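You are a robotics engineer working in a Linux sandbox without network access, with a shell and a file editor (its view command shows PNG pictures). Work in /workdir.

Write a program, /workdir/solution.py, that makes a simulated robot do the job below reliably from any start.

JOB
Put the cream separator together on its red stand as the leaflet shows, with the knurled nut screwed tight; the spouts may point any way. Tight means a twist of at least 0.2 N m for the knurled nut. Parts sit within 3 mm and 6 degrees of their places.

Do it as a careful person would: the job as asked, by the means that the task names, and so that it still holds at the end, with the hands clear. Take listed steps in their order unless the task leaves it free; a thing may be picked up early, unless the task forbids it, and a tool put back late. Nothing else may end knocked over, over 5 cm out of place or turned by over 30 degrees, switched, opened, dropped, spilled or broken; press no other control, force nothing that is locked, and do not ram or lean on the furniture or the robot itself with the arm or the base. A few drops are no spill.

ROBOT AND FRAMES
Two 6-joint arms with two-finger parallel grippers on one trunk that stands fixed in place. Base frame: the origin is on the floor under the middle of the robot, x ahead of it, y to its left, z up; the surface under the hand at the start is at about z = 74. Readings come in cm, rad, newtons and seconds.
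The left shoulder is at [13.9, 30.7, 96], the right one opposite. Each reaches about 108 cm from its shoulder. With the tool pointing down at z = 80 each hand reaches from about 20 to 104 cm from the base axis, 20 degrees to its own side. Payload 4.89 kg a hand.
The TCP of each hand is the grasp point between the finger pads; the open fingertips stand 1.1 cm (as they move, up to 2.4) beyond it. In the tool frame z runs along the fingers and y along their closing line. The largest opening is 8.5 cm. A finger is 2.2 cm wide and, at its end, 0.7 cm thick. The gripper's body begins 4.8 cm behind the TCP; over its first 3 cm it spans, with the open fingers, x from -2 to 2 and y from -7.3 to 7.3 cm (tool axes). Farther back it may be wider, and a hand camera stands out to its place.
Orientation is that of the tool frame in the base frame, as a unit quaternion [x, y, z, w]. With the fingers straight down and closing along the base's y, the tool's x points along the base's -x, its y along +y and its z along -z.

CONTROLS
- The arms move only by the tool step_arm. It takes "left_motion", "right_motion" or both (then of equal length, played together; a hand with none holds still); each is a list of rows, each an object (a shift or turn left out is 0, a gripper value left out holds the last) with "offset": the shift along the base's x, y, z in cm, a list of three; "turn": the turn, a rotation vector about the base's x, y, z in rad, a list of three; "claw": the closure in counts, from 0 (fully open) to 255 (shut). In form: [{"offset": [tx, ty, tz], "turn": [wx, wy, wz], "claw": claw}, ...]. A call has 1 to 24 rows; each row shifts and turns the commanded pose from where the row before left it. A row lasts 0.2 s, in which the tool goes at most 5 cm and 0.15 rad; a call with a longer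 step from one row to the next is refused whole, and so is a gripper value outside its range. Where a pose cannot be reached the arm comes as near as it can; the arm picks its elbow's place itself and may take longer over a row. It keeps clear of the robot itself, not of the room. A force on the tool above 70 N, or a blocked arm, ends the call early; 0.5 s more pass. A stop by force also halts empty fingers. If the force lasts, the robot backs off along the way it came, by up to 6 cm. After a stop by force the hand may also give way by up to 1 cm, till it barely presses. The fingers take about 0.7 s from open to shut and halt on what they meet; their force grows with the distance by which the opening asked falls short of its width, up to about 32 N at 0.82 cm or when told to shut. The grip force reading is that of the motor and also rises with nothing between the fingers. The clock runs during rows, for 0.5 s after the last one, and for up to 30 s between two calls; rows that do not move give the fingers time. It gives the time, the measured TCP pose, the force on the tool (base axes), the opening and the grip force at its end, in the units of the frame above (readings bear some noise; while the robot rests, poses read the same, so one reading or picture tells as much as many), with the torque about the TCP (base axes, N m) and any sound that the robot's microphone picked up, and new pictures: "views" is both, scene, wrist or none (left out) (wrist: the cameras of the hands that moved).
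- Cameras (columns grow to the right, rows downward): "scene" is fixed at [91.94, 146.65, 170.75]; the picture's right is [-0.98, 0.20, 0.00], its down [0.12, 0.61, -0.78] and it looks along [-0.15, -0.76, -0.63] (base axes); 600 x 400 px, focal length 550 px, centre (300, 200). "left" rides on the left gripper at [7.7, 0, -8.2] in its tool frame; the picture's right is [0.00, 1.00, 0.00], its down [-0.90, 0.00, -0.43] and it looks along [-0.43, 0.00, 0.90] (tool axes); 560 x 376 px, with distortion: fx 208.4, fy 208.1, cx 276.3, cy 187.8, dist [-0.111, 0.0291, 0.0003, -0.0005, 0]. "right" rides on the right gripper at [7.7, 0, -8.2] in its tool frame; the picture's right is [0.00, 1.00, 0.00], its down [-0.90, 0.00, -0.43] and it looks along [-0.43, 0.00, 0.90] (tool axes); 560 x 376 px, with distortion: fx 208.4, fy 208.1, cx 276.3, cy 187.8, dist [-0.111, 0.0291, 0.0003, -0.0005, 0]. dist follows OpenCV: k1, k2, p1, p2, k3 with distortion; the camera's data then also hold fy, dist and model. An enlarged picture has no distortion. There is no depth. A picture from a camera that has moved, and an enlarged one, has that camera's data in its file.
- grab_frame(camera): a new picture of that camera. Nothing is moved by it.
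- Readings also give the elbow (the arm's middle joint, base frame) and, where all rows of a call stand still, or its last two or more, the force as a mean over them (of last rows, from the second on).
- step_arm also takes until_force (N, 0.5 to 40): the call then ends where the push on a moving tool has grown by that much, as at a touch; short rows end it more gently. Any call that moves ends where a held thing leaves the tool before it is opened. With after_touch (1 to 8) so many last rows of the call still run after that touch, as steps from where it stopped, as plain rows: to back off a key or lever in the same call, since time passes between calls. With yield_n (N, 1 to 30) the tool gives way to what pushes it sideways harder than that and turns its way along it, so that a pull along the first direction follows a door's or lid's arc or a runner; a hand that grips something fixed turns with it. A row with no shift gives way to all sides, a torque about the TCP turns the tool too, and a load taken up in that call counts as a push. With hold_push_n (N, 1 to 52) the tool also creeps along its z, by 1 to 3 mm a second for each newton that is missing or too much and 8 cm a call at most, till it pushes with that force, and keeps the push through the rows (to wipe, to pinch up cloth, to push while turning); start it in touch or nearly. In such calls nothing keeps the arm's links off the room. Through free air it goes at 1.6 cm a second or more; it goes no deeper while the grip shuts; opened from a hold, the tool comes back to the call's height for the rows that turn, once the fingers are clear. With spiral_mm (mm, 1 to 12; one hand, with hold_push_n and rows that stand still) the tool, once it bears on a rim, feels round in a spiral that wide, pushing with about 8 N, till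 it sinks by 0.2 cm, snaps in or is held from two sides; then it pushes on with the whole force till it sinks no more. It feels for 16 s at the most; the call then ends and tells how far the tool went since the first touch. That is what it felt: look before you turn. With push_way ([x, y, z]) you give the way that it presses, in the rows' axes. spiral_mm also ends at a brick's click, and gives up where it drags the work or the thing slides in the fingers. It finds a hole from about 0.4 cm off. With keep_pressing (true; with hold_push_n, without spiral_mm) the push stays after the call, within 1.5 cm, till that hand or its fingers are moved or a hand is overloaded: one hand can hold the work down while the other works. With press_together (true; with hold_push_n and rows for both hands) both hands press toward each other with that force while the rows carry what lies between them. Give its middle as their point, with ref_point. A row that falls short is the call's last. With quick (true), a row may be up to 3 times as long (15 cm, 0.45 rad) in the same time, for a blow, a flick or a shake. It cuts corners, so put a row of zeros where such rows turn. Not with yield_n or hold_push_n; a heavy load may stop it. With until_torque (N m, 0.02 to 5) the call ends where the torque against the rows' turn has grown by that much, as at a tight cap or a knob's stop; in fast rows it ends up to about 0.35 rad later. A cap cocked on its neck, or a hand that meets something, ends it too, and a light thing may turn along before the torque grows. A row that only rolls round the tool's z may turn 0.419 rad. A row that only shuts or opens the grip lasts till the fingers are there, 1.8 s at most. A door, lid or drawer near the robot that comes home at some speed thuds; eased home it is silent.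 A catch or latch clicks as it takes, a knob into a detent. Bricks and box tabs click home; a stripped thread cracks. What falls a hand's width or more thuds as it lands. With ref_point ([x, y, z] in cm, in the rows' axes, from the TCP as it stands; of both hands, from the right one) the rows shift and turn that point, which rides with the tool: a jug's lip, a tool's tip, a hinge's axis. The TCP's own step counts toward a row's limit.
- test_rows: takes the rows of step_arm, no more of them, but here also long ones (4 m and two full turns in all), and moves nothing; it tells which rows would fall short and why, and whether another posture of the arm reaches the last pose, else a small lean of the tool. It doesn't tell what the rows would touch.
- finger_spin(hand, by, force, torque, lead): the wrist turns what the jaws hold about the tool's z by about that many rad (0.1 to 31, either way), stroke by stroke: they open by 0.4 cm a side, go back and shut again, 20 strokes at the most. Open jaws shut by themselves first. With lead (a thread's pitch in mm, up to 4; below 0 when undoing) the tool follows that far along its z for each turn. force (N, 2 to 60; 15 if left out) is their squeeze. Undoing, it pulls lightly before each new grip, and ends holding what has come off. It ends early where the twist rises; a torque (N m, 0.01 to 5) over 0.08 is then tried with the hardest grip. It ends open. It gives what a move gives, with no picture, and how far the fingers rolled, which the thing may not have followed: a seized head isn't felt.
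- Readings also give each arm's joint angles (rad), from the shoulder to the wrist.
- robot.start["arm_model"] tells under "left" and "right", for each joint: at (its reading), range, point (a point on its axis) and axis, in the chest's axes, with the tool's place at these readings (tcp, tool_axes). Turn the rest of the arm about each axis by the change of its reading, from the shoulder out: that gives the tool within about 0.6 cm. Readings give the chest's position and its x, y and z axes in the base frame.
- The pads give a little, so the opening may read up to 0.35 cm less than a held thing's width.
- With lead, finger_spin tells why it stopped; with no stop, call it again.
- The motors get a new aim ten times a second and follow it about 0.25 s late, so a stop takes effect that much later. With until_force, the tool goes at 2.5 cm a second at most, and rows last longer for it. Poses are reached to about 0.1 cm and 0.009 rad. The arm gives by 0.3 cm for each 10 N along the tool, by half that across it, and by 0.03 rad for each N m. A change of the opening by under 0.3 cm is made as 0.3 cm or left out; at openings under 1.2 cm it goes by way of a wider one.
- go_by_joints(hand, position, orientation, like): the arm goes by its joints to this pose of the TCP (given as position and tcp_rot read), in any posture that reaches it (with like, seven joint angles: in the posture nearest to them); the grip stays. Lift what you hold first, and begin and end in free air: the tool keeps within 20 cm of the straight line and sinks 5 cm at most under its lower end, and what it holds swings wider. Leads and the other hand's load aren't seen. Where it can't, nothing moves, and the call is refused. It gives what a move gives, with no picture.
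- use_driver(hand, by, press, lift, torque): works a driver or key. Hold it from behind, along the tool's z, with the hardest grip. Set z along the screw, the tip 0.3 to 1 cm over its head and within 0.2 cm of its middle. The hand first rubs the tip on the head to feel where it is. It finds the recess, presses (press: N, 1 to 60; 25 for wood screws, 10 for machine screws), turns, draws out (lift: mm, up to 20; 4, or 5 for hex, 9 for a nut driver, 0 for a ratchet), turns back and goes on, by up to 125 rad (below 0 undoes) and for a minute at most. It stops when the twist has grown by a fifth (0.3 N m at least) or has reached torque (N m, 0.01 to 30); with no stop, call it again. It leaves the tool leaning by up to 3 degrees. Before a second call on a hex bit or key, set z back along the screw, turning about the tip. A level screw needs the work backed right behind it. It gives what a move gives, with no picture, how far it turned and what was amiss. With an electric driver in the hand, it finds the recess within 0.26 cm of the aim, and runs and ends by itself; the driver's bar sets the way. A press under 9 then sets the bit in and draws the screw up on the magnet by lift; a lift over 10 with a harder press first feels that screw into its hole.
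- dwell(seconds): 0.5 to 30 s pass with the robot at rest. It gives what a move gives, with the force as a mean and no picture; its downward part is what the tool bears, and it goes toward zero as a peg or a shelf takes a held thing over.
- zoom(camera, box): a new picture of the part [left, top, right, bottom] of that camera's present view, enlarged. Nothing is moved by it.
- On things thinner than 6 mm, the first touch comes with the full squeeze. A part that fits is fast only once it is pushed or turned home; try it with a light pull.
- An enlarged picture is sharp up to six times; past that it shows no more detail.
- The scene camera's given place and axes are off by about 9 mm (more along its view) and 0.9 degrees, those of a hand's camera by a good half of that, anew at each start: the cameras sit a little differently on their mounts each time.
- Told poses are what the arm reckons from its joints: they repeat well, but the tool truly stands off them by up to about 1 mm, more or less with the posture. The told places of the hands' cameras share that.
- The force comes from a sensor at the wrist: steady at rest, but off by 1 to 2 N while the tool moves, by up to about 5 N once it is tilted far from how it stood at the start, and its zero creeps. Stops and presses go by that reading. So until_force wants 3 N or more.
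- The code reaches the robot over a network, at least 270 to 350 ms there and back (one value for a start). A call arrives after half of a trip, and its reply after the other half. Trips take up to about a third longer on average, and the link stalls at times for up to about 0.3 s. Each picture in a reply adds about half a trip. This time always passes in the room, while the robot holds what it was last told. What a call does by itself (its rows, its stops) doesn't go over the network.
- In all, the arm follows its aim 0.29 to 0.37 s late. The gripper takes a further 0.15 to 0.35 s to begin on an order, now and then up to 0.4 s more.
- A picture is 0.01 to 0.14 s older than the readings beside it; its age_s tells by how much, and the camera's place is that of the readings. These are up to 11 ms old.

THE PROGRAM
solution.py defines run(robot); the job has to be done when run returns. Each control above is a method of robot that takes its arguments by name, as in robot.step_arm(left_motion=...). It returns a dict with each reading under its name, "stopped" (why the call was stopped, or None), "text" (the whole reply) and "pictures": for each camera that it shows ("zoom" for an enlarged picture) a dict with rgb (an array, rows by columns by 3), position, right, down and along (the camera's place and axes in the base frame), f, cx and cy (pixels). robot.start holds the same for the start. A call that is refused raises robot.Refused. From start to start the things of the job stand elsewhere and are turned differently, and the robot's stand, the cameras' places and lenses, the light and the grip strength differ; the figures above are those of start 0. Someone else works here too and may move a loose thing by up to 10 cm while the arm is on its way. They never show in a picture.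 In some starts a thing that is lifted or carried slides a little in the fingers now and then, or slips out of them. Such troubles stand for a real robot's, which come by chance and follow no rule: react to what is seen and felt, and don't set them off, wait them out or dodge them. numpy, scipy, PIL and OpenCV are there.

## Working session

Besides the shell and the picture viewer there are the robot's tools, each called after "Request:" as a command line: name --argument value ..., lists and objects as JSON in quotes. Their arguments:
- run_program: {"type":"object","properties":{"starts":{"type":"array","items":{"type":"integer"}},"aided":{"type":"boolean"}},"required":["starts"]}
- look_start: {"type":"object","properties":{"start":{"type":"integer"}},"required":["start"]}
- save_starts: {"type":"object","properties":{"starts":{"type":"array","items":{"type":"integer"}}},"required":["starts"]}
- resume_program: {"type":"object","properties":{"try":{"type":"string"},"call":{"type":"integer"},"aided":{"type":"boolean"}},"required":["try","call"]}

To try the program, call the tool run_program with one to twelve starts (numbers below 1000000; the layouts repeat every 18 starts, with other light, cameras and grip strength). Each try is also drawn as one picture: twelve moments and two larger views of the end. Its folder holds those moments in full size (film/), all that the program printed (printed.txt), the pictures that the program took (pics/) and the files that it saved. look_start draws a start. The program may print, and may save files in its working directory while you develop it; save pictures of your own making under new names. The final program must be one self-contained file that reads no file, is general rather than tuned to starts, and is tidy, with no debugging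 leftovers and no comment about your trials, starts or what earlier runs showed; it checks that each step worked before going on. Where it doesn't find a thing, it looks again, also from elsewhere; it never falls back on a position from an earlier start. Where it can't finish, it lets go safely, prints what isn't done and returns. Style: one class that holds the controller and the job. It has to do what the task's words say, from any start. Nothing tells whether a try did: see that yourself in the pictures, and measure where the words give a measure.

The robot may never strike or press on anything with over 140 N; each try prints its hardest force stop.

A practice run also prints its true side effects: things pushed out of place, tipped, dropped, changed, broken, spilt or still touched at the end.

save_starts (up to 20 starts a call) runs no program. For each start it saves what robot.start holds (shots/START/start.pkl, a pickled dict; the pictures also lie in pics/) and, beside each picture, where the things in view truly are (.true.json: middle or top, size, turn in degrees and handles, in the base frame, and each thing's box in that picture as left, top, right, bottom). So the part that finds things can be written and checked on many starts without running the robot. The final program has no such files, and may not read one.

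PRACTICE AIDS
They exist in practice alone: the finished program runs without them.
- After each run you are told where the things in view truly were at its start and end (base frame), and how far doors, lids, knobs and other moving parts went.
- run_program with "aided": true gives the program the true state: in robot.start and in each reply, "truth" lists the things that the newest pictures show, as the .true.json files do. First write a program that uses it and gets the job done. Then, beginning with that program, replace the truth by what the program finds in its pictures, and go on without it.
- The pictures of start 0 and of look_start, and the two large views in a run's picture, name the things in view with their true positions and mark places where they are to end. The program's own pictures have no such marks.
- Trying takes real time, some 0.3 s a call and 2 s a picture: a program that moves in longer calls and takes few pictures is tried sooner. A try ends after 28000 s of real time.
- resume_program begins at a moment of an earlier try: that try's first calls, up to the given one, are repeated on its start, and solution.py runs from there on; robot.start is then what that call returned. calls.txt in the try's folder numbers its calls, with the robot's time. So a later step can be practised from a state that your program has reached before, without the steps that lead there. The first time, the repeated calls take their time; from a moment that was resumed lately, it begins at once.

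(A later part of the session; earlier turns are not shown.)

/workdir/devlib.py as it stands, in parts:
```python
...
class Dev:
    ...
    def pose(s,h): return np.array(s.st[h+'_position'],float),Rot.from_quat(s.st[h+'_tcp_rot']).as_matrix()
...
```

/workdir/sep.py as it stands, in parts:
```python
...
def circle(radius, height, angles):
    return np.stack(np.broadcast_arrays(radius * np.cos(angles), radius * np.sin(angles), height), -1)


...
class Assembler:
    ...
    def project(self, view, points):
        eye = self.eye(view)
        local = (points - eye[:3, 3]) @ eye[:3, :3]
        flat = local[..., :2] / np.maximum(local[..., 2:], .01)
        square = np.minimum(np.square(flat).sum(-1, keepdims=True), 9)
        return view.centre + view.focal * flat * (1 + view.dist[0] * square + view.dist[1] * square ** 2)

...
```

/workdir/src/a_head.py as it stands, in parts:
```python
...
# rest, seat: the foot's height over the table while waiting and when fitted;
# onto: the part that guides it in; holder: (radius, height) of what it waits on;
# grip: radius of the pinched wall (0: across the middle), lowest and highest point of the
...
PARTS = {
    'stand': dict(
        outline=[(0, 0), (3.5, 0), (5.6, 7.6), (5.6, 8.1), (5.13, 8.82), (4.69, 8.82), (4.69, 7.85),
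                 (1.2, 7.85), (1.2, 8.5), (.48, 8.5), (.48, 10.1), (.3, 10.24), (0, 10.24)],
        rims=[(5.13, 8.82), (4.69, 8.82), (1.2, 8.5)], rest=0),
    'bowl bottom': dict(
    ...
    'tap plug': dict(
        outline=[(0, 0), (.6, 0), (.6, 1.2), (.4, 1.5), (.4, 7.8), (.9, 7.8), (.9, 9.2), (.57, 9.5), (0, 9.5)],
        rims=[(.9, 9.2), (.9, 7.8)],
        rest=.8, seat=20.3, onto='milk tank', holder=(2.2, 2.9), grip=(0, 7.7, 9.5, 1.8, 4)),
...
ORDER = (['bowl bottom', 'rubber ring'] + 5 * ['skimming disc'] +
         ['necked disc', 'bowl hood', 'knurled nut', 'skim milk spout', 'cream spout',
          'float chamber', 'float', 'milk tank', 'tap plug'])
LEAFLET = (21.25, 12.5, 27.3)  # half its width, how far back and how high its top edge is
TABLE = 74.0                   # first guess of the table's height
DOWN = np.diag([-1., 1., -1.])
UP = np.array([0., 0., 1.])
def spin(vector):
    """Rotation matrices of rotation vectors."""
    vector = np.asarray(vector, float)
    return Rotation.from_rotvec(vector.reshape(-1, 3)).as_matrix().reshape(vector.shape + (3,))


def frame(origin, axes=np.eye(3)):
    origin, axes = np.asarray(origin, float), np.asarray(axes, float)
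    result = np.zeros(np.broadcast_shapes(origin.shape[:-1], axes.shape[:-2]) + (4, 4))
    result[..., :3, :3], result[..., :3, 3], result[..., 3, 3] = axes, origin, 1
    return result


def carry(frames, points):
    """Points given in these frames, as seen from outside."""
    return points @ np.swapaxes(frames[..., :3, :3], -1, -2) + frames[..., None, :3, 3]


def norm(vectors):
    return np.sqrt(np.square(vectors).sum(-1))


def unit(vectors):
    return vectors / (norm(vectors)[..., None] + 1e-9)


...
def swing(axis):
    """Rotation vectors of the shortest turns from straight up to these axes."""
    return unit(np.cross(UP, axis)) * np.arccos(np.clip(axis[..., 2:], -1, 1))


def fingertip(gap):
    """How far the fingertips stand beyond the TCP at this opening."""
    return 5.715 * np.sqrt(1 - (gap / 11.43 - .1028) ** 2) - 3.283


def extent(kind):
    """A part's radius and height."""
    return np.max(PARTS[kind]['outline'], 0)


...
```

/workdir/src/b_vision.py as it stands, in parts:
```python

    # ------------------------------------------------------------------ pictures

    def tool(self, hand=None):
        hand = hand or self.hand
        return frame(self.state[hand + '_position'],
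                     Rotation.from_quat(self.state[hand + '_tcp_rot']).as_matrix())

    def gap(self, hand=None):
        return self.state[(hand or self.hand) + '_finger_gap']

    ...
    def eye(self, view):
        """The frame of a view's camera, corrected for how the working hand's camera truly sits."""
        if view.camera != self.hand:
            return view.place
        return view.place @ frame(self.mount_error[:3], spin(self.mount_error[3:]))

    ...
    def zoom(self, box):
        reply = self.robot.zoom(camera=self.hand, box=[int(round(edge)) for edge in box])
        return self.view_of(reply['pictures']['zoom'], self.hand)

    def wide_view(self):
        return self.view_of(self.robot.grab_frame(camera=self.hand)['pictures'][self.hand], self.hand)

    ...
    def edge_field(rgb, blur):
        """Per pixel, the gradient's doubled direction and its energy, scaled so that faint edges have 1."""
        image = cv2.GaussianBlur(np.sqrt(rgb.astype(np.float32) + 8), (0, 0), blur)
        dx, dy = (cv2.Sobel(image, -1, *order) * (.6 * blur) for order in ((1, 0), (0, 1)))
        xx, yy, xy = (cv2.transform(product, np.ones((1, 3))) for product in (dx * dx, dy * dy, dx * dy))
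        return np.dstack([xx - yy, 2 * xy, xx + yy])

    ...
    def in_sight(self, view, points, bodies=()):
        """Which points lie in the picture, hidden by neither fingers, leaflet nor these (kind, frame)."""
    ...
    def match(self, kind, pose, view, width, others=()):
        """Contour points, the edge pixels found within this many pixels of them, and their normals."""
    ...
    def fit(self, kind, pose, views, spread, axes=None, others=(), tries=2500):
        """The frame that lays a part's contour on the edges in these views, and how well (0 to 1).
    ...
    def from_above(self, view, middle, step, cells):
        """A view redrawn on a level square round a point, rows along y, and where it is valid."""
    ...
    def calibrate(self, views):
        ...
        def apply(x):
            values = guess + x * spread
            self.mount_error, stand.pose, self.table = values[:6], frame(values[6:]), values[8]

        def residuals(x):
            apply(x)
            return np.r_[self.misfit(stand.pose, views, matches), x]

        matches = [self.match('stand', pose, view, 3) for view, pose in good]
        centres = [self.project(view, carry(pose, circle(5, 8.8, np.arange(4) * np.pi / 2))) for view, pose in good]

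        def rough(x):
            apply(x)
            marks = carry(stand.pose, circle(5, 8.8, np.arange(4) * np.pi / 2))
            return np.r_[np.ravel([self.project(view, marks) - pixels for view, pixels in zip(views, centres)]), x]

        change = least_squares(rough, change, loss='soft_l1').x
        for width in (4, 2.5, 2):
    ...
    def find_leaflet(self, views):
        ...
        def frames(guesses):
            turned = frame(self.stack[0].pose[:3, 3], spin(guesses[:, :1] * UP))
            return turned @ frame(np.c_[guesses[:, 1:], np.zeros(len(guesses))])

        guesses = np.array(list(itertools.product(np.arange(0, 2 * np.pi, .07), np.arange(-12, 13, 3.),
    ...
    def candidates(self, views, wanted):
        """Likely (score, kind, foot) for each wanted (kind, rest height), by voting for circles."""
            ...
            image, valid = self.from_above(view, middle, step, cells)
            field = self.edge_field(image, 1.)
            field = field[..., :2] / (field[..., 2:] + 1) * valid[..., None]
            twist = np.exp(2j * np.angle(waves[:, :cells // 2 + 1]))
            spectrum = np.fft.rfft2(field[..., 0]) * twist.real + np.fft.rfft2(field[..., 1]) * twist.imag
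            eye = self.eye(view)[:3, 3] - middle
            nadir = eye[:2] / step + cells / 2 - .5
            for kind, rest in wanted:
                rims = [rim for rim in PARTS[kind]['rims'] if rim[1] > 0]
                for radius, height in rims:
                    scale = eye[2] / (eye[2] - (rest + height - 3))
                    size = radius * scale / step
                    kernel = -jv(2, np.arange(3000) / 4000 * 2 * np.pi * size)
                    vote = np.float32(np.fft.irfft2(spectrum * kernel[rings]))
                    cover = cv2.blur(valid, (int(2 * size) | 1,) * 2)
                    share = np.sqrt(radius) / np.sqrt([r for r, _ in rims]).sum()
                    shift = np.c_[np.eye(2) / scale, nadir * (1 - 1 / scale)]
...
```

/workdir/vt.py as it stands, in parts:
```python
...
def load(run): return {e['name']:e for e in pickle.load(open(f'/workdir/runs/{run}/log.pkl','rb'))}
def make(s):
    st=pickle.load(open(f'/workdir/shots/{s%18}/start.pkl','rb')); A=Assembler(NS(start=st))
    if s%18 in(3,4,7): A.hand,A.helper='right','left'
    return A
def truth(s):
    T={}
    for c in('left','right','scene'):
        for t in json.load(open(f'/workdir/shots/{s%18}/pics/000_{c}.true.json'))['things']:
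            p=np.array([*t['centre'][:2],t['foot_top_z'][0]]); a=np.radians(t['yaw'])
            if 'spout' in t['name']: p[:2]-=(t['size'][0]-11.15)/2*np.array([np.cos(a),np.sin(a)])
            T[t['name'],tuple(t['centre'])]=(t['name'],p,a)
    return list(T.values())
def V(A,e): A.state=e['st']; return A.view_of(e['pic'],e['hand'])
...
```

View /workdir/tmp/a.png

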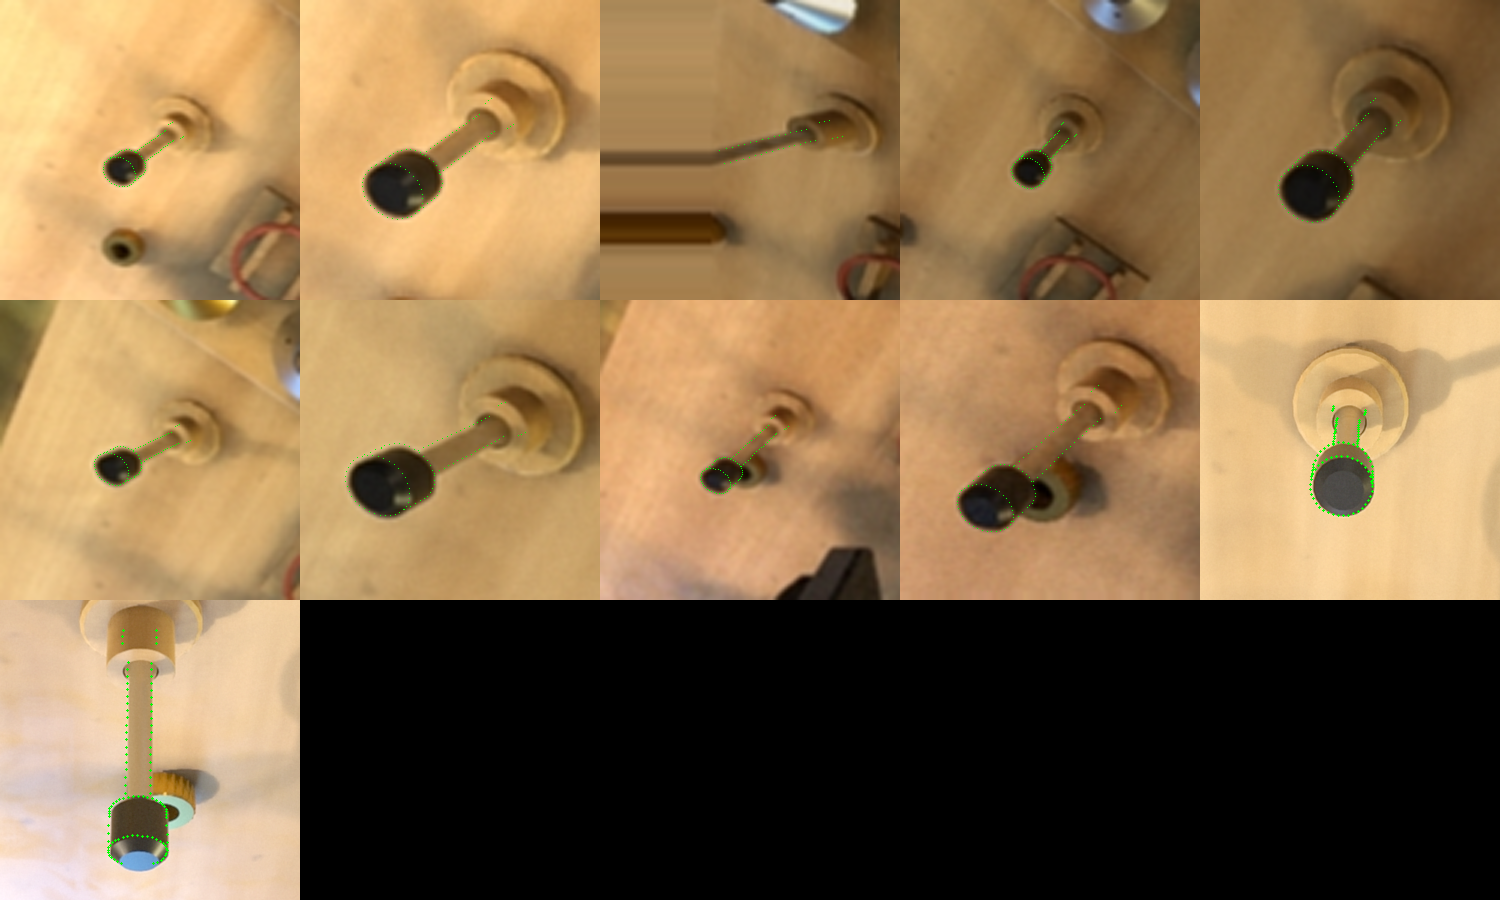

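```bash
cd /workdir && python3 - <<'E'
import re
p='src/a_head.py'; s=open(p).read()
s=s.replace("rims=[(.9, 9.2), (.9, 7.8)],","rims=[(.9, 9.15), (.9, 7.8)], cues=[(2.2, -.1), (1.2, 2.05)],")
s=s.replace("(.9, 9.2), (.57, 9.5)","(.9, 9.15), (.57, 9.5)")
s=s.replace("holder: (radius, height) of what it waits on;","holder: (radius, height) of what it waits on, cues: its circles;")
open(p,'w').write(s)
p='src/b_vision.py'; s=open(p).read()
s=s.replace("rims = [rim for rim in PARTS[kind]['rims'] if rim[1] > 0]","rims = [rim for rim in PARTS[kind]['rims'] if rim[1] > 0] + PARTS[kind].get('cues', [])")
open(p,'w').write(s)
E
cat > t7.py <<'E'
from vt import *
for s in (0,2,3,7,13,15):
    A=make(s); L=load(f'009_start{s}'); A.stack,A.mount_error,A.table,A.leaflet=pickle.load(open(f'tmp/s{s}.pkl','rb'))
    T=truth(s); t0=time.time(); S=A.stack[0].pose[:3,3]
    views=[V(A,L[f'v{i}{k}']) for i in range(4) for k in sys.argv[1].split(',')]
    C=A.candidates(views,[(k,PARTS[k]['rest']) for k in dict.fromkeys(ORDER)])
    C=[c for c in C if norm(c[2][:2]-S[:2])>6+extent(c[1])[0]*.8 and c[0]>.2]; t1=time.time()
    C2=[]
    for sc,k,p in C:
        vs=[v for v in views if A.in_sight(v,p[None]+UP*extent(k)[1])[0]]
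        vs=sorted(vs,key=lambda v:norm(A.eye(v)[:2,3]-p[:2]))[:3]
        if vs:
            P,q=A.fit(k,frame(p),vs,(.15,.15,0,0,0,0),tries=30); C2.append((q,k,P[:3,3],sc))
    C2.sort(key=lambda c:-c[0])
    print(s,round(t1-t0,1),round(time.time()-t1,1),len(C))
    out=[]
    for k in dict.fromkeys(ORDER):
        tr=[];fa=[]
        for sc,kk,p,s0 in C2:
            if kk!=k: continue
            d,n=min((norm(p[:2]-t[1][:2]),t[0]) for t in T if t[0]!=k)
            e=min([norm(p[:2]-t[1][:2]) for t in T if t[0]==k]+[9])
            if e<.7: tr.append(sc)
            else: fa.append((sc,n.split()[0] if d<3 else ''))
        fa.append((0,''))
        out.append(f"{k.split()[-1] if 'spout' not in k and 'necked' not in k else k.split()[0]} {min(tr+[9]) if len(tr)==ORDER.count(k) else -1:.2f}/{fa[0][0]:.2f}{fa[0][1][:5]}")
    print('  ',' | '.join(out))
E
python3 t7.py full
```

```text
0 3.0 3.3 59
   bottom 0.66/0.37skimm | ring 0.68/0.57skimm | disc 0.51/0.70necke | necked 0.82/0.60skimm | hood 0.73/0.35skimm | nut 0.78/0.59necke | skim 0.71/0.21 | cream 0.85/0.63float | chamber 0.74/0.46cream | float 0.56/0.56skimm | tank 0.71/0.39skimm | plug 0.68/0.79skimm
2 2.7 2.8 58
   bottom 0.65/0.31 | ring 0.69/0.65 | disc 0.54/0.63necke | necked 0.81/0.55skimm | hood 0.75/0.39skimm | nut 0.78/0.64necke | skim 0.74/0.27necke | cream 0.82/0.55float | chamber 0.73/0.54 | float 0.64/0.48skimm | tank 0.66/0.00 | plug 0.68/0.66skimm
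3 2.4 2.9 57
   bottom 0.70/0.40skimm | ring 0.76/0.70 | disc 0.55/0.42 | necked -1.00/0.43skimm | hood 0.70/0.48milk | nut -1.00/0.41milk | skim 0.77/0.51 | cream 0.81/0.59float | chamber 0.66/0.52 | float 0.52/0.51skimm | tank 0.63/0.45 | plug -1.00/0.23skimm
7 2.3 3.2 60
   bottom 0.67/0.37skimm | ring 0.76/0.56float | disc -1.00/0.50 | necked -1.00/0.49skimm | hood 0.75/0.38rubbe | nut 0.84/0.38cream | skim 0.72/0.25 | cream 0.79/0.58float | chamber 0.71/0.47 | float 0.62/0.49float | tank -1.00/0.39 | plug -1.00/0.43skimm
13 2.4 2.8 60
   bottom 0.68/0.44skimm | ring 0.71/0.75 | disc 0.46/0.58necke | necked 0.76/0.62skimm | hood 0.67/0.42necke | nut 0.79/0.64necke | skim 0.77/0.59 | cream 0.85/0.58float | chamber 0.74/0.58 | float 0.63/0.53skimm | tank 0.76/0.46skimm | plug -1.00/0.61skimm
15 2.0 2.9 61
   bottom 0.65/0.39skimm | ring 0.73/0.75 | disc 0.52/0.57necke | necked 0.79/0.65skimm | hood 0.68/0.44necke | nut 0.65/0.65necke | skim 0.71/0.33skimm | cream 0.81/0.62float | chamber 0.74/0.59 | float 0.57/0.50skimm | tank 0.71/0.51skimm | plug 0.58/0.67skimm
```

```bash
cd /workdir && cat > t8.py <<'E'
from vt import *
paint={'bowl bottom':(2.3,1.1),'rubber ring':(3.57,.3),'skimming disc':(2,1.2),'necked disc':(2,1.2),'bowl hood':(2.6,4.75),'knurled nut':(1.15,1.2),'skim milk spout':(4,5.4),'cream spout':(3.2,1.65),'float chamber':(2,1.47),'float':(1.8,1.2),'milk tank':(4,1),'tap plug':(.6,9.5)}
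R={k:[] for k in paint}
for s in (0,2,3,7,13,15):
    A=make(s); L=load(f'009_start{s}'); A.stack,A.mount_error,A.table,A.leaflet=pickle.load(open(f'tmp/s{s}.pkl','rb'))
    views=[V(A,L[f'v{i}full']) for i in range(4)]
    for k,p,_ in truth(s):
        a=np.arange(24)*np.pi/12; rows=[]
        for v in views:
            col=[]
            for X,bod in((p+circle(*paint[k],a),[(k,frame(p))]),(np.r_[p[:2],74]+circle(extent(k)[0]+2,0,a),[(k,frame(p))])):
                X=X[A.in_sight(v,X,bod)]
                if len(X)>5: col.append(np.median(np.log(cv2.remap(v.rgb,np.float32(A.project(v,X))[None],None,1)[0]+8.),0))
            if len(col)==2: d=col[0]-col[1]; rows.append([d[0]-d[1],d[2]-d[1],d[1],col[0][0]-col[0][1],col[0][2]-col[0][1],col[0][1]])
        if rows: R[k].append(np.mean(rows,0))
for k,v in R.items(): print(f'{k:16s}',len(v),np.min(v,0),np.max(v,0))
E
python3 t8.py
```

```text
bowl bottom      6 [-0.24  0.35 -0.06  0.03 -0.19  4.64] [-0.21  0.44  0.19  0.1  -0.12  5.03]
rubber ring      6 [ 0.34 -0.06 -0.47  0.6  -0.49  4.09] [ 0.4   0.04 -0.29  0.7  -0.35  4.55]
skimming disc    29 [-0.22  0.09 -0.39  0.06 -0.39  4.36] [-0.06  0.34  0.27  0.22 -0.18  5.12]
necked disc      4 [ 0.05 -0.74 -0.68  0.28 -1.26  4.32] [ 0.12 -0.54 -0.56  0.41 -1.04  4.62]
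bowl hood        6 [-0.21  0.19 -0.2   0.11 -0.23  4.42] [-0.11  0.36  0.23  0.2  -0.16  4.81]
knurled nut      6 [-0.11 -0.44 -0.23  0.12 -0.91  4.77] [ 0.06  0.1   0.03  0.29 -0.31  5.08]
skim milk spout  6 [-0.6   0.52 -1.33 -0.34  0.05  3.37] [-0.45  0.74 -0.88 -0.16  0.28  3.9 ]
cream spout      6 [-0.02 -0.59 -0.24  0.22 -1.11  4.45] [ 0.03 -0.48 -0.11  0.33 -1.03  4.79]
float chamber    6 [-0.18  0.23  0.24  0.07 -0.32  4.85] [-0.16  0.26  0.52  0.15 -0.26  5.2 ]
float            6 [-0.26  0.37 -0.17  0.02 -0.24  4.61] [ 0.08  0.44  0.03  0.37 -0.1   4.94]
milk tank        6 [-0.26  0.27 -0.41  0.01 -0.23  4.28] [-0.18  0.56  0.73  0.07 -0.04  5.18]
tap plug         4 [-0.08 -0.05 -1.09  0.17 -0.48  3.6 ] [ 0.    0.22 -0.89  0.26 -0.2   4.32]
```

```bash
cd /workdir && python3 - <<'E'
p='src/a_head.py'; s=open(p).read()
s=s.replace("LEAFLET = (21.25","""# Where a part shows its colour (radius, height), and that colour against the table's as the
# logarithms of red to green, blue to green and brightness.
STEEL = (-.18, .3, .05)
TINTS = {
    'bowl bottom': (2.3, 1.1, STEEL), 'rubber ring': (3.57, .3, (.37, 0, -.4)),
    'skimming disc': (2, 1.2, STEEL), 'necked disc': (2, 1.2, (.08, -.6, -.5)),
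    'bowl hood': (2.6, 4.75, STEEL), 'knurled nut': (1.15, 1.2, (0, -.2, -.1)),
    'skim milk spout': (4, 5.4, (-.5, .6, -1.1)), 'cream spout': (3.2, 1.65, (0, -.55, -.2)),
    'float chamber': (2, 1.47, STEEL), 'float': (1.8, 1.2, STEEL),
    'milk tank': (4, 1, STEEL), 'tap plug': (.6, 9.5, (-.05, .1, -1)),
}
LEAFLET = (21.25""")
s=s.replace('''def fingertip(gap):''','''def turned(angles):
    """Frames turned about the upright by these angles."""
    return frame(np.zeros(3), spin(np.asarray(angles)[..., None] * UP))


def tool_frames(poses):
    lean = np.concatenate([poses[..., 4:], np.zeros_like(poses[..., :1])], -1)
    return frame(poses[..., :3], spin(poses[..., 3:4] * UP) @ spin(lean) @ DOWN)


def fingertip(gap):''')
open(p,'w').write(s)
p='src/b_vision.py'; s=open(p).read()
s=s.replace("""            turned = frame(self.stack[0].pose[:3, 3], spin(guesses[:, :1] * UP))
            return turned @ frame(np.c_[guesses[:, 1:], np.zeros(len(guesses))])
""","""            return self.stack[0].pose @ turned(guesses[:, 0]) @ frame(np.c_[guesses[:, 1:], np.zeros(len(guesses))])
""")
s=s.replace("""        matches = [self.match('stand', pose, view, 3) for view, pose in good]
""","")
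s+='''
    def colours(self, view, points, bodies=()):
        """The logarithmic colours, as in TINTS, at points of a view; not a number where it can't see."""
        pixels = np.float32(np.clip(self.project(view, points), -9, 9999))
        red, green, blue = np.log(cv2.remap(view.rgb, pixels[None], None, cv2.INTER_LINEAR)[0] + 8.).T
        return np.where(self.in_sight(view, points, bodies)[:, None], np.c_[red - green, blue - green, green], np.nan)

    def tint_match(self, kind, pose, views):
        """From 0 to 1, how well the colour at a place suits a kind of part."""
        radius, height, tint = TINTS[kind]
        angles = np.arange(24) * np.pi / 12
        around = np.r_[pose[:2, 3], self.table] + circle(extent(kind)[0] + 2, 0, angles)
        found = []
        for view in views:
            own, ground = (self.colours(view, points, [(kind, pose)])
                           for points in (carry(pose, circle(radius, height, angles)), around))
            if min(np.isfinite(own).sum(), np.isfinite(ground).sum()) > 15:
                found.append(np.nanmedian(own, 0) - np.nanmedian(ground, 0))
        if not found:
            return .5
        return np.exp(-.5 * np.square((np.mean(found, 0) - tint) / (.2, .33, .65)).sum())

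    def with_heading(self, kind, pose, views):
        """The part's frame with its x along a spout's pipe, or along the rails that bear the ring."""
        if 'pipe' in PARTS[kind]:
            height, length = PARTS[kind]['pipe']
            angles = np.arange(72) * np.pi / 36
            points = carry(pose, circle(np.linspace(6.5, length - .5, 6), height, angles[:, None]).reshape(-1, 3))
            worth = 0
            for view in views:
                hue = self.colours(view, points, [(kind, pose)])[:, :2] @ TINTS[kind][2][:2]
                if np.isfinite(hue).any():
                    worth = worth + np.nan_to_num(np.clip(hue - np.nanmedian(hue), 0, .3)).reshape(72, -1).sum(1)
            return pose @ turned(angles[np.argmax(worth)])
        if kind == 'rubber ring':
            inside = np.hypot(*np.mgrid[:64, :64] - 31.5) < 28
            total = np.zeros(2)
            for view in views:
                image, valid = self.from_above(view, pose[:3, 3], .1, 64)
                field = self.edge_field(image, 1.5)
                total += (field[..., :2] / (field[..., 2:] + 3) * valid[..., None])[inside].sum(0)
            return frame(pose[:3, 3]) @ turned(np.arctan2(total[1], total[0]) / 2 + np.pi / 2)
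        return pose

    def crowded(self, kind, foot):
        """Whether a part here would overlap the leaflet or a thing that is known."""
        along, behind, _ = carry(np.linalg.inv(self.leaflet), foot[None])[0]
        return (abs(along) < LEAFLET[0] and 0 < behind < 25) or any(
            norm(thing.pose[:2, 3] - foot[:2]) < .85 * (extent(kind)[0] + extent(thing.kind)[0])
            for thing in self.stack[:1] + self.waiting)

    def missing(self):
        """The kinds of the parts that are neither fitted nor known to be waiting somewhere."""
        kinds = ORDER[len(self.stack) - 1:]
        for thing in self.waiting:
            kinds.remove(thing.kind)
        return kinds

    def recognise(self, views, fallen=False):
        """Adds the missing parts that these views show to the waiting ones."""
        wanted = [(kind, rest) for kind in dict.fromkeys(self.missing())
                  for rest in {PARTS[kind]['rest'], 0 if fallen else PARTS[kind]['rest']}]
        scored = []
        for vote, kind, foot in self.candidates(views, wanted):
            near = sorted((view for view in views if self.in_sight(view, foot[None] + UP * extent(kind)[1])[0]),
                          key=lambda view: norm(self.eye(view)[:2, 3] - foot[:2]) / view.focal[0])[:3]
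            if vote > .2 and near and not self.crowded(kind, foot):
                pose, quality = self.fit(kind, frame(foot), near, (.15, .15, 0, 0, 0, 0), tries=30)
                scored.append((quality * (.3 + .7 * self.tint_match(kind, pose, near)), kind, pose, near))
        for score, kind, pose, near in sorted(scored, key=lambda entry: -entry[0]):
            if score > .4 and kind in self.missing() and not self.crowded(kind, pose[:3, 3]):
                self.waiting.append(SimpleNamespace(kind=kind, pose=self.with_heading(kind, pose, near), score=score))
'''
open(p,'w').write(s)
E
cat > src/c_motion.py <<'E'

    # ------------------------------------------------------------------ the arms and what is in their way

    def shoulder(self, hand):
        return np.add(self.robot.start['arm_model'][hand]['point'][0], self.robot.start['chest position'])

    def arm(self, tools, hand, gap):
        """For tool frames: balls round the arm (the fingers' first), their radii, the slack in
        reach (below 0: out of reach) and the yaw that the joints' turns add up to."""
        base = self.shoulder(hand)
        side = np.sign(base[1])
        along = tools[:, :3, 2]
        head = tools[:, :3, 3] - 24.2 * along
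        distance = norm(head[:, :2] - base[:2])
        heading = (np.arctan2(head[:, 1] - base[1], head[:, 0] - base[0]) +
                   side * np.arcsin(np.minimum(13.4 / distance, 1)))
        out, left = circle(1, 0, heading), circle(1, 0, heading + np.pi / 2)
        inward, link = -side * left, unit(np.cross(along, left))
        wrist = head - 10 * link
        forward, upward = ((wrist - base) * out).sum(1), wrist[:, 2] - base[2]
        span = np.hypot(forward, upward)
        rise = np.arctan2(upward, forward) + np.arccos(np.clip((span ** 2 + 269.6) / (85 * span), -1, 1))
        elbow = base + 42.5 * (np.cos(rise)[:, None] * out + np.sin(rise)[:, None] * UP)
        roll = np.arctan2((np.cross(link, tools[:, :3, 0]) * along).sum(1), -(link * tools[:, :3, 0]).sum(1))
        slack = np.min([80.6 - span, forward - 12, 20 * (2.95 - np.abs(roll)),
                        40 * (.9 - np.abs((along * left).sum(1)))], 0)
        half, tip = gap / 2, fingertip(gap)
        own = [(0, way * y, z, r) for way in (1, -1) for y, z, r in (
            (half + .4, tip - 1.1, 1.2), (half + .7, tip - 3.3, 1.5), (half + 1.3, tip - 6.2, 2.2), (4.2, -8, 2.5))]
        own += [(8.2, 0, -9.3, 2.4), (-4, 0, -9.5, 2.8)] + [(0, 0, z, 4.3) for z in (-10, -14.5, -19, -23, -26)]
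        own = np.array(own)
        joint = wrist - 12.7 * inward
        links = [(wrist + 5 * link, 4.3), (wrist - 1.5 * link, 4.6), (wrist - 6 * inward, 4.3),
                 (joint - 1.5 * inward, 4.6), (elbow, 6.5), (elbow + 13.8 * inward, 6.5)]
        links += [(joint + share * (elbow - joint), 4.4) for share in np.arange(.12, .9, .125)]
        links += [(base + 13.8 * inward + share * (elbow - base), 5.8) for share in (.25, .5, .75)]
        balls = np.concatenate([carry(tools, own[:, :3]), np.stack([ball for ball, _ in links], 1)], 1)
        return balls, np.r_[own[:, 3], [radius for _, radius in links]], slack, heading + roll

    def poses_of(self, tools, hand):
        upright = tools[:, :3, :3] @ DOWN
        lean = swing(upright[:, :, 2])
        twist = spin(-lean) @ upright
        yaw = np.arctan2(twist[:, 1, 0], twist[:, 0, 0])
        lean = np.einsum('nij,nj->ni', spin(-yaw[:, None] * UP), lean)
        yaw += 2 * np.pi * np.round((self.arm(tools, hand, 0)[3] - yaw) / (2 * np.pi))
        return np.c_[tools[:, :3, 3], yaw, lean[:, :2]]

    def posts(self, near):
        """Upright cylinders (x, y, radius, top, may the fingers touch it) round all that stands about."""
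        posts = [(70, 0, 999, self.table, bool(near))]
        posts += [(*post, any(norm(thing.pose[:2, 3] - post[:2]) < 2 for thing in near)) for post in self.holders]
        for thing in self.stack + self.waiting:
            x, y, foot = thing.pose[:3, 3]
            touch = any(thing is other for other in near)
            outline = np.array(PARTS[thing.kind]['outline'])
            radius, height = extent(thing.kind)
            posts.append((x, y, radius, foot + outline[outline[:, 0] > .6 * radius, 1].max(), touch))
            posts.append((x, y, outline[outline[:, 0] <= .6 * radius, 0].max(initial=0) * .7, foot + height, touch))
            if 'pipe' in PARTS[thing.kind]:
                height, length = PARTS[thing.kind]['pipe']
                posts += [(x, y, .8, z + .8, False)
                          for x, y, z in carry(thing.pose, circle(np.linspace(6.4, length - .5, 4), height, 0))]
        if self.leaflet is not None:
            beside = frame(self.stack[0].pose[:3, 3], self.leaflet[:3, :3])
            crank = [(x, 7.5, 0) for x in range(-2, 10, 2)] + [(8, 9.5, 0), (8, 11.5, 0)]
            posts += [(x, y, 1.4, self.table + 10.5, False) for x, y, _ in carry(beside, np.array(crank))]
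            posts.append((*beside[:2, 3], 8.5, self.table + 1.5, False))
        return np.array(posts, float)

    @staticmethod
    def hull(kind):
        """Points round a part, in its frame."""
        radius, height = extent(kind)
        angles = np.arange(16) * np.pi / 8
        points = [circle(radius, 0, angles), circle(radius, height, angles), np.zeros((1, 3))]
        if 'pipe' in PARTS[kind]:
            height, length = PARTS[kind]['pipe']
            points.append(circle(np.linspace(7, length + .5, 4), height - .7, 0))
        return np.vstack(points)

    def clearance(self, tools, hand, gap, load=None, near=()):
        """For each tool frame, the room round arm and load points; below 0 also when out of reach.

        Fingers and load may touch the things in near.
        """
        balls, radii, slack, _ = self.arm(tools, hand, gap)
        touching = np.arange(len(radii)) < 8
        if load is not None:
            balls = np.concatenate([balls, load], 1)
            radii, touching = np.r_[radii, np.zeros(load.shape[1])], np.r_[touching, np.ones(load.shape[1], bool)]
        posts = self.posts(near)
        beside = np.hypot(balls[..., :1] - posts[:, 0], balls[..., 1:2] - posts[:, 1]) - posts[:, 2]
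        above = balls[..., 2:] - posts[:, 3]
        room = np.where((beside > 0) & (above > 0), np.hypot(beside, above), np.maximum(beside, above))
        room = np.where(touching[:, None] & (posts[:, 4] > 0), 99, room).min(2)
        if self.leaflet is not None:
            half, back, high = LEAFLET
            x, y, z = np.moveaxis(carry(np.linalg.inv(self.leaflet), balls), -1, 0)
            front, top = (z * back - y * high) / np.hypot(back, high), z - high
            at_edge = (y < back) & ((y - back) * back + top * high > 0)
            across = np.where(at_edge, np.hypot(y - back, top), np.maximum(np.maximum(front, top), y - 30))
            past = np.abs(x) - half
            room = np.minimum(room, np.where((across > 0) & (past > 0), np.hypot(across, past),
                                             np.maximum(across, past)) - .5)
        other = self.helper if hand == self.hand else self.hand
        others, sizes, _, _ = self.arm(self.tool(other)[None], other, self.gap(other))
        squares = np.square(balls).sum(-1)[..., None] + np.square(others[0]).sum(-1) - 2 * balls @ others[0].T
        room = np.minimum(room, (np.sqrt(np.abs(squares)) - sizes).min(2))
        return np.where(slack < 0, slack - 9, (room - radii).min(1))

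    @staticmethod
    def between(corners, pace):
        """Poses along straight stretches between these, at most this share of a full row apart."""
        poses = [corners[0][None]]
        for start, end in zip(corners, corners[1:]):
            step = end - start
            rows = max(norm(step[:3]) / 4.8, (abs(step[3]) + norm(step[4:])) / .146)
            poses.append(np.linspace(start, end, int(np.ceil(rows / pace - 1e-6)) + 1)[1:])
        return np.vstack(poses)

    def route(self, goal, hand, gap):
        """The corners of a short and clear way from where a hand is to a tool frame."""
        start, end = self.poses_of(np.stack([self.tool(hand), goal]), hand)
        load = carry(self.held.grip, self.hull(self.held.kind)) if self.held and hand == self.hand else None

        def room(poses):
            tools = tool_frames(poses)
            return self.clearance(tools, hand, gap, None if load is None else carry(tools, load))

        ends = room(np.stack([start, end]))
        aside = unit(np.cross(UP, end[:3] - start[:3]))
        ways = [[start, end]]
        levels = [min(start[2], end[2]) + 3] + [max(start[2], end[2]) + more for more in (0, 4, 9, 15, 22, 30)]
        for level, draw, bend in itertools.product(levels, (0, 7, 16), (0, 10, -10, 22, -22)):
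            corners = [start.copy(), end.copy()]
            for corner in corners:
                home = self.shoulder(hand)[:2] - corner[:2]
                corner[:2] += unit(home) * np.clip(norm(home) - 70, 0, draw)
                corner[2] = max(corner[2], level)
            middle = (corners[0] + corners[1]) / 2 + np.r_[bend * aside, 0, 0, 0]
            ways.append([start, corners[0], *([middle] if bend else []), corners[1], end])
        best, best_room = None, -99
        for way in sorted(ways, key=lambda way: len(self.between(way, .25)) + .5 * max(pose[2] for pose in way)):
            poses = self.between(way, .4)
            wanted = np.minimum(3, np.minimum(*(free + .3 * norm(poses[:, :3] - pose[:3]) - .1
                                                for free, pose in zip(np.maximum(ends, 0), (start, end)))))
            spare = (room(poses) - wanted)[1:].min(initial=0)
            if spare > best_room:
                best, best_room = way, spare
            if spare >= 0:
                break
        if best_room < -2:
            raise RuntimeError('there is no clear way for the %s hand' % hand)
        return best

    # ------------------------------------------------------------------ moving

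    def play(self, rows, hand=None, **options):
        """Plays rows, in as many calls as it takes. Returns why it was stopped, if it was."""
        for first in range(0, len(rows), 24):
            self.state = self.robot.step_arm(**{(hand or self.hand) + '_motion': rows[first:first + 24]}, **options)
            if self.state['stopped']:
                break
        return self.state['stopped']

    @staticmethod
    def counts(gap):
        return int(np.clip(round(255 * (1 - gap / 8.5)), 0, 255))

    def rows_along(self, corners, pace=1.):
        tools = tool_frames(self.between(corners, pace))
        turns = tools[1:, :3, :3] @ np.swapaxes(tools[:-1, :3, :3], 1, 2)
        return [{'offset': offset.tolist(), 'turn': Rotation.from_matrix(turn).as_rotvec().tolist()}
                for offset, turn in zip(np.diff(tools[:, :3, 3], axis=0), turns)]

    def rows_to(self, goal, hand=None, pace=1.):
        hand = hand or self.hand
        return self.rows_along(self.poses_of(np.stack([self.tool(hand), goal]), hand), pace)

    @staticmethod
    def rows_by(shift, step):
        count = max(1, int(np.ceil(norm(shift) / step)))
        return [{'offset': (np.asarray(shift) / count).tolist()} for _ in range(count)]

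    def travel(self, goal, hand=None, gap=None):
        """Goes through free air to a tool frame, setting empty fingers to this opening on the way."""
        hand = hand or self.hand
        for _ in range(3):
            rows = self.rows_along(self.route(goal, hand, max(gap or 0, self.gap(hand))), .7 if self.held else 1.)
            if gap is not None:
                rows = [{**(rows or [{}])[0], 'claw': self.counts(gap)}] + rows[1:] + [{}] * (4 - len(rows))
            stopped = self.play(rows, hand)
            self.check_hold()
            miss = np.linalg.inv(goal) @ self.tool(hand)
            if norm(miss[:3, 3]) < .5 and np.trace(miss[:3, :3]) > 2.998:
                return
            if stopped:
                self.play(self.rows_by(3 * UP, 1.5), hand)
        raise RuntimeError('the %s hand did not get where it should' % hand)

    def check_hold(self):
        """Raises when the part that should be in the fingers is gone."""
        if self.held and self.gap() < .4 * PARTS[self.held.kind]['grip'][3]:
            kind, self.held = self.held.kind, None
            raise RuntimeError('the %s slipped from the fingers' % kind)

    def strain(self, room):
        """The cost of having only so much room."""
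        return np.where(room < .3, 999 - room, 2 * np.square(np.maximum(3.5 - room, 0)))

    def look_at(self, point, height=34.):
        """Takes the camera to where it looks down on a point of the table."""
        home = point[:2] - self.shoulder(self.hand)[:2]
        options, costs = [], []
        for turn, tilt, back in itertools.product((0, .6, -.6, 1.3, -1.3), (0, .3), (0, 6, 12, 18, 24, 32)):
            yaw = np.arctan2(home[1], home[0]) + turn
            options.append([*(point[:2] - circle(back + 12 * tilt, 0, yaw)[:2]), self.table + height + 8 * tilt,
                            yaw, 0, -tilt])
            costs.append(abs(turn) + 4 * tilt + abs(back - 6 - 30 * tilt) / 5)
        tools = tool_frames(np.array(options))
        self.travel(tools[np.argmin(costs + self.strain(self.clearance(tools, self.hand, 0)))], gap=0)
        rows, columns = self.robot.start['pictures'][self.hand]['rgb'].shape[:2]
        return [self.wide_view(), self.zoom([.2 * columns, .08 * rows, .8 * columns, .68 * rows])]

    # ------------------------------------------------------------------ grips

    @staticmethod
    def grips(grip, tilts, flare=0.):
        """Tool frames in a part's frame that pinch it, tilted about the closing line; and those tilts."""
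        radius, low, high, width, _ = grip
        pad = np.array(list(itertools.product(np.linspace(-1.1, 1.1, 12), [0],
                                              fingertip(width) - np.linspace(0, 2.4, 13))))
        found = []
        for tilt, side in itertools.product(tilts, (1, -1) if radius else (1,)):
            axes = spin([0, -tilt, 0]) @ DOWN
            x, _, z = (pad @ axes.T).T
            middle = x[z <= z.min() + high - low].mean()
            wall = frame([0, side * radius, low], spin([-side * flare, 0, 0]))
            found.append((wall @ frame([-middle, 0, -z.min()], axes), tilt))
        return [np.array(column) for column in zip(*found)]

    def seat_of(self, kind):
        """The frame of the place where the next part belongs."""
        guide = next(thing for thing in self.stack if thing.kind == PARTS[kind]['onto'])
        height = PARTS[kind]['seat'] + PARTS['skimming disc'].get('pitch', .5) * sum(
            thing.kind == kind for thing in self.stack)
        return frame([*carry(guide.pose, UP[None] * extent(guide.kind)[1] * .8)[0, :2], self.table + height])

    def stack_top(self):
        return max(thing.pose[2, 3] + extent(thing.kind)[1] for thing in self.stack)

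    def rise_over(self, thing):
        """How far the fingers go up from their grip on a part to look at it from clear above."""
        return extent(thing.kind)[1] - PARTS[thing.kind]['grip'][1] + (5.5 if 'disc' in thing.kind else 4)

    def plan_grip(self, thing):
        """The tool frame, in the part's frame, that suits both taking it and fitting it."""
        kind, hand = thing.kind, self.hand
        radius, _, _, width, opening = PARTS[kind]['grip']
        turns = np.arange(24) * np.pi / 12
        if kind == 'rubber ring':
            tilts = (-.8, .8)
        else:
            tilts = (0, -.2, -.4, -.6, -.8, .2, .4) + ((-.95, .6, .8) if radius else ())
        grips, tilts = self.grips(PARTS[kind]['grip'], tilts, PARTS[kind].get('flare', 0))
        around = turned(turns)[None] @ grips[:, None]
        shape, around = around.shape[:2], around.reshape(-1, 4, 4)
        seat = self.seat_of(kind)
        takes, gives = thing.pose @ around, seat @ around
        over = frame(UP * (self.stack_top() + 2.5 - seat[2, 3]))
        load = np.tile(carry(over @ seat @ turned(np.zeros(1)), self.hull(kind)[:33]), (len(gives), 1, 1))
        take_costs = self.strain(np.minimum(
            self.clearance(takes, hand, opening, near=[thing]),
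            self.clearance(frame(UP * self.rise_over(thing)) @ takes, hand, opening))).reshape(shape)
        give_costs = self.strain(np.minimum(
            self.clearance(gives, hand, opening, near=self.stack),
            self.clearance(over @ gives, hand, width, load, self.stack))).reshape(shape)
        if kind == 'rubber ring' and thing.pose[2, 3] > self.table + 1:
            take_costs += 150 * np.cos(turns) ** 2
        take_yaws, give_yaws = (self.poses_of(tools, hand)[:, 3].reshape(shape) for tools in (takes, gives))
        now = self.poses_of(self.tool()[None], hand)[0, 3]
        take_costs += 1.5 * np.abs(take_yaws - now) + (np.where(tilts > 0, 30, 14) * np.abs(tilts))[:, None]
        total = take_costs + (give_costs[:, None] + 2 * np.abs(give_yaws[:, None] - take_yaws[..., None])).min(2)
        if total.min() > 900:
            raise RuntimeError('the %s is out of reach' % kind)
        return around[np.argmin(total + self.random.uniform(0, .5, shape))]

    def plan_seating(self, turns):
        """The tool frame that holds the part upright on its seat, turned by the best of these angles."""
        thing, seat = self.held, self.seat_of(self.held.kind)
        now = self.tool() @ thing.grip
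        parts = seat @ turned(turns) @ frame([0, 0, 0], spin(-swing(now[:3, 2])) @ now[:3, :3])
        tools = parts @ np.linalg.inv(thing.grip)
        over = frame(UP * (self.stack_top() + 2.5 - seat[2, 3]))
        room = np.minimum(*(self.clearance(lift @ tools, self.hand, PARTS[thing.kind]['grip'][4],
                                           carry(lift @ parts, self.hull(thing.kind)), self.stack)
                            for lift in (np.eye(4), over)))
        yaws = self.poses_of(np.concatenate([self.tool()[None], tools]), self.hand)[:, 3]
        return tools[np.argmin(self.strain(room) + 2 * np.abs(yaws[1:] - yaws[0]))]
E
cat > t7.py <<'E'
from vt import *
for s in (0,2,3,7,13,15):
    A=make(s); L=load(f'009_start{s}'); A.stack,A.mount_error,A.table,A.leaflet=pickle.load(open(f'tmp/s{s}.pkl','rb'))
    T=truth(s); t0=time.time()
    views=[V(A,L[f'v{i}{k}']) for i in range(4) for k in sys.argv[1].split(',')]
    A.recognise(views); out=[]
    for t in A.waiting:
        e,a=min([(norm(t.pose[:2,3]-u[1][:2]),u[2]) for u in T if u[0]==t.kind]+[(99,0)])
        out.append(f"{t.kind[:7]} {t.score:.2f}"+(f" ERR{e:.1f}" if e>.25 else '')+(f" a{(np.degrees(np.arctan2(t.pose[1,0],t.pose[0,0])-a)+180)%360-180:.0f}" if 'spout' in t.kind or 'ring' in t.kind else ''))
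    print(s,round(time.time()-t0,1),'|'.join(out),'MISSING',A.missing())
E
python3 t7.py full
```

```text
0 5.9 cream s 0.84 a3|necked  0.80|knurled 0.76|skimmin 0.74|bowl ho 0.71|skimmin 0.69|skim mi 0.68 a0|rubber  0.67 a-90|tap plu 0.66|skimmin 0.66|skimmin 0.64|bowl bo 0.61|float c 0.59|float 0.51|skimmin 0.50|milk ta 0.50 MISSING []
2 6.0 cream s 0.82 a-0|necked  0.80|bowl ho 0.73|rubber  0.69 a-92|skimmin 0.67|float c 0.63|tap plu 0.63|bowl bo 0.62|skimmin 0.59|skimmin 0.59|skim mi 0.57 ERR0.3 a1|knurled 0.57|float 0.56|skimmin 0.53|skimmin 0.53 MISSING ['milk tank']
3 6.5 cream s 0.81 ERR0.3 a3|skim mi 0.75 ERR0.7 a-51|rubber  0.74 a-90|bowl ho 0.69|skimmin 0.68|bowl bo 0.66|skimmin 0.66|float c 0.62 ERR0.3|skimmin 0.62|skimmin 0.62 ERR0.3|skimmin 0.52|float 0.50 ERR0.4|milk ta 0.47 MISSING ['necked disc', 'knurled nut', 'tap plug']
7 7.1 cream s 0.79 a1|knurled 0.78|bowl ho 0.74|rubber  0.74 a-89|float c 0.67|skimmin 0.63|bowl bo 0.61|float 0.60|skim mi 0.57 ERR0.5 a-51|skimmin 0.56|skimmin 0.53|skimmin 0.50 MISSING ['skimming disc', 'necked disc', 'milk tank', 'tap plug']
13 7.3 cream s 0.84 a3|knurled 0.76|necked  0.74|rubber  0.71 a-90|skimmin 0.70|bowl ho 0.66|float c 0.66|bowl bo 0.64|skimmin 0.63|skimmin 0.62|skim mi 0.58 ERR1.0 a-51|skimmin 0.57|float 0.56|milk ta 0.49 ERR0.3|skimmin 0.45 MISSING ['tap plug']
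15 6.5 cream s 0.81 a4|necked  0.76|rubber  0.73 a-91|skimmin 0.67|bowl ho 0.67|skimmin 0.66|skimmin 0.66|bowl bo 0.64|milk ta 0.62|skim mi 0.61 ERR0.6 a4|tap plu 0.57|knurled 0.57|float c 0.56|skimmin 0.56|float 0.52|skimmin 0.51 MISSING []
```

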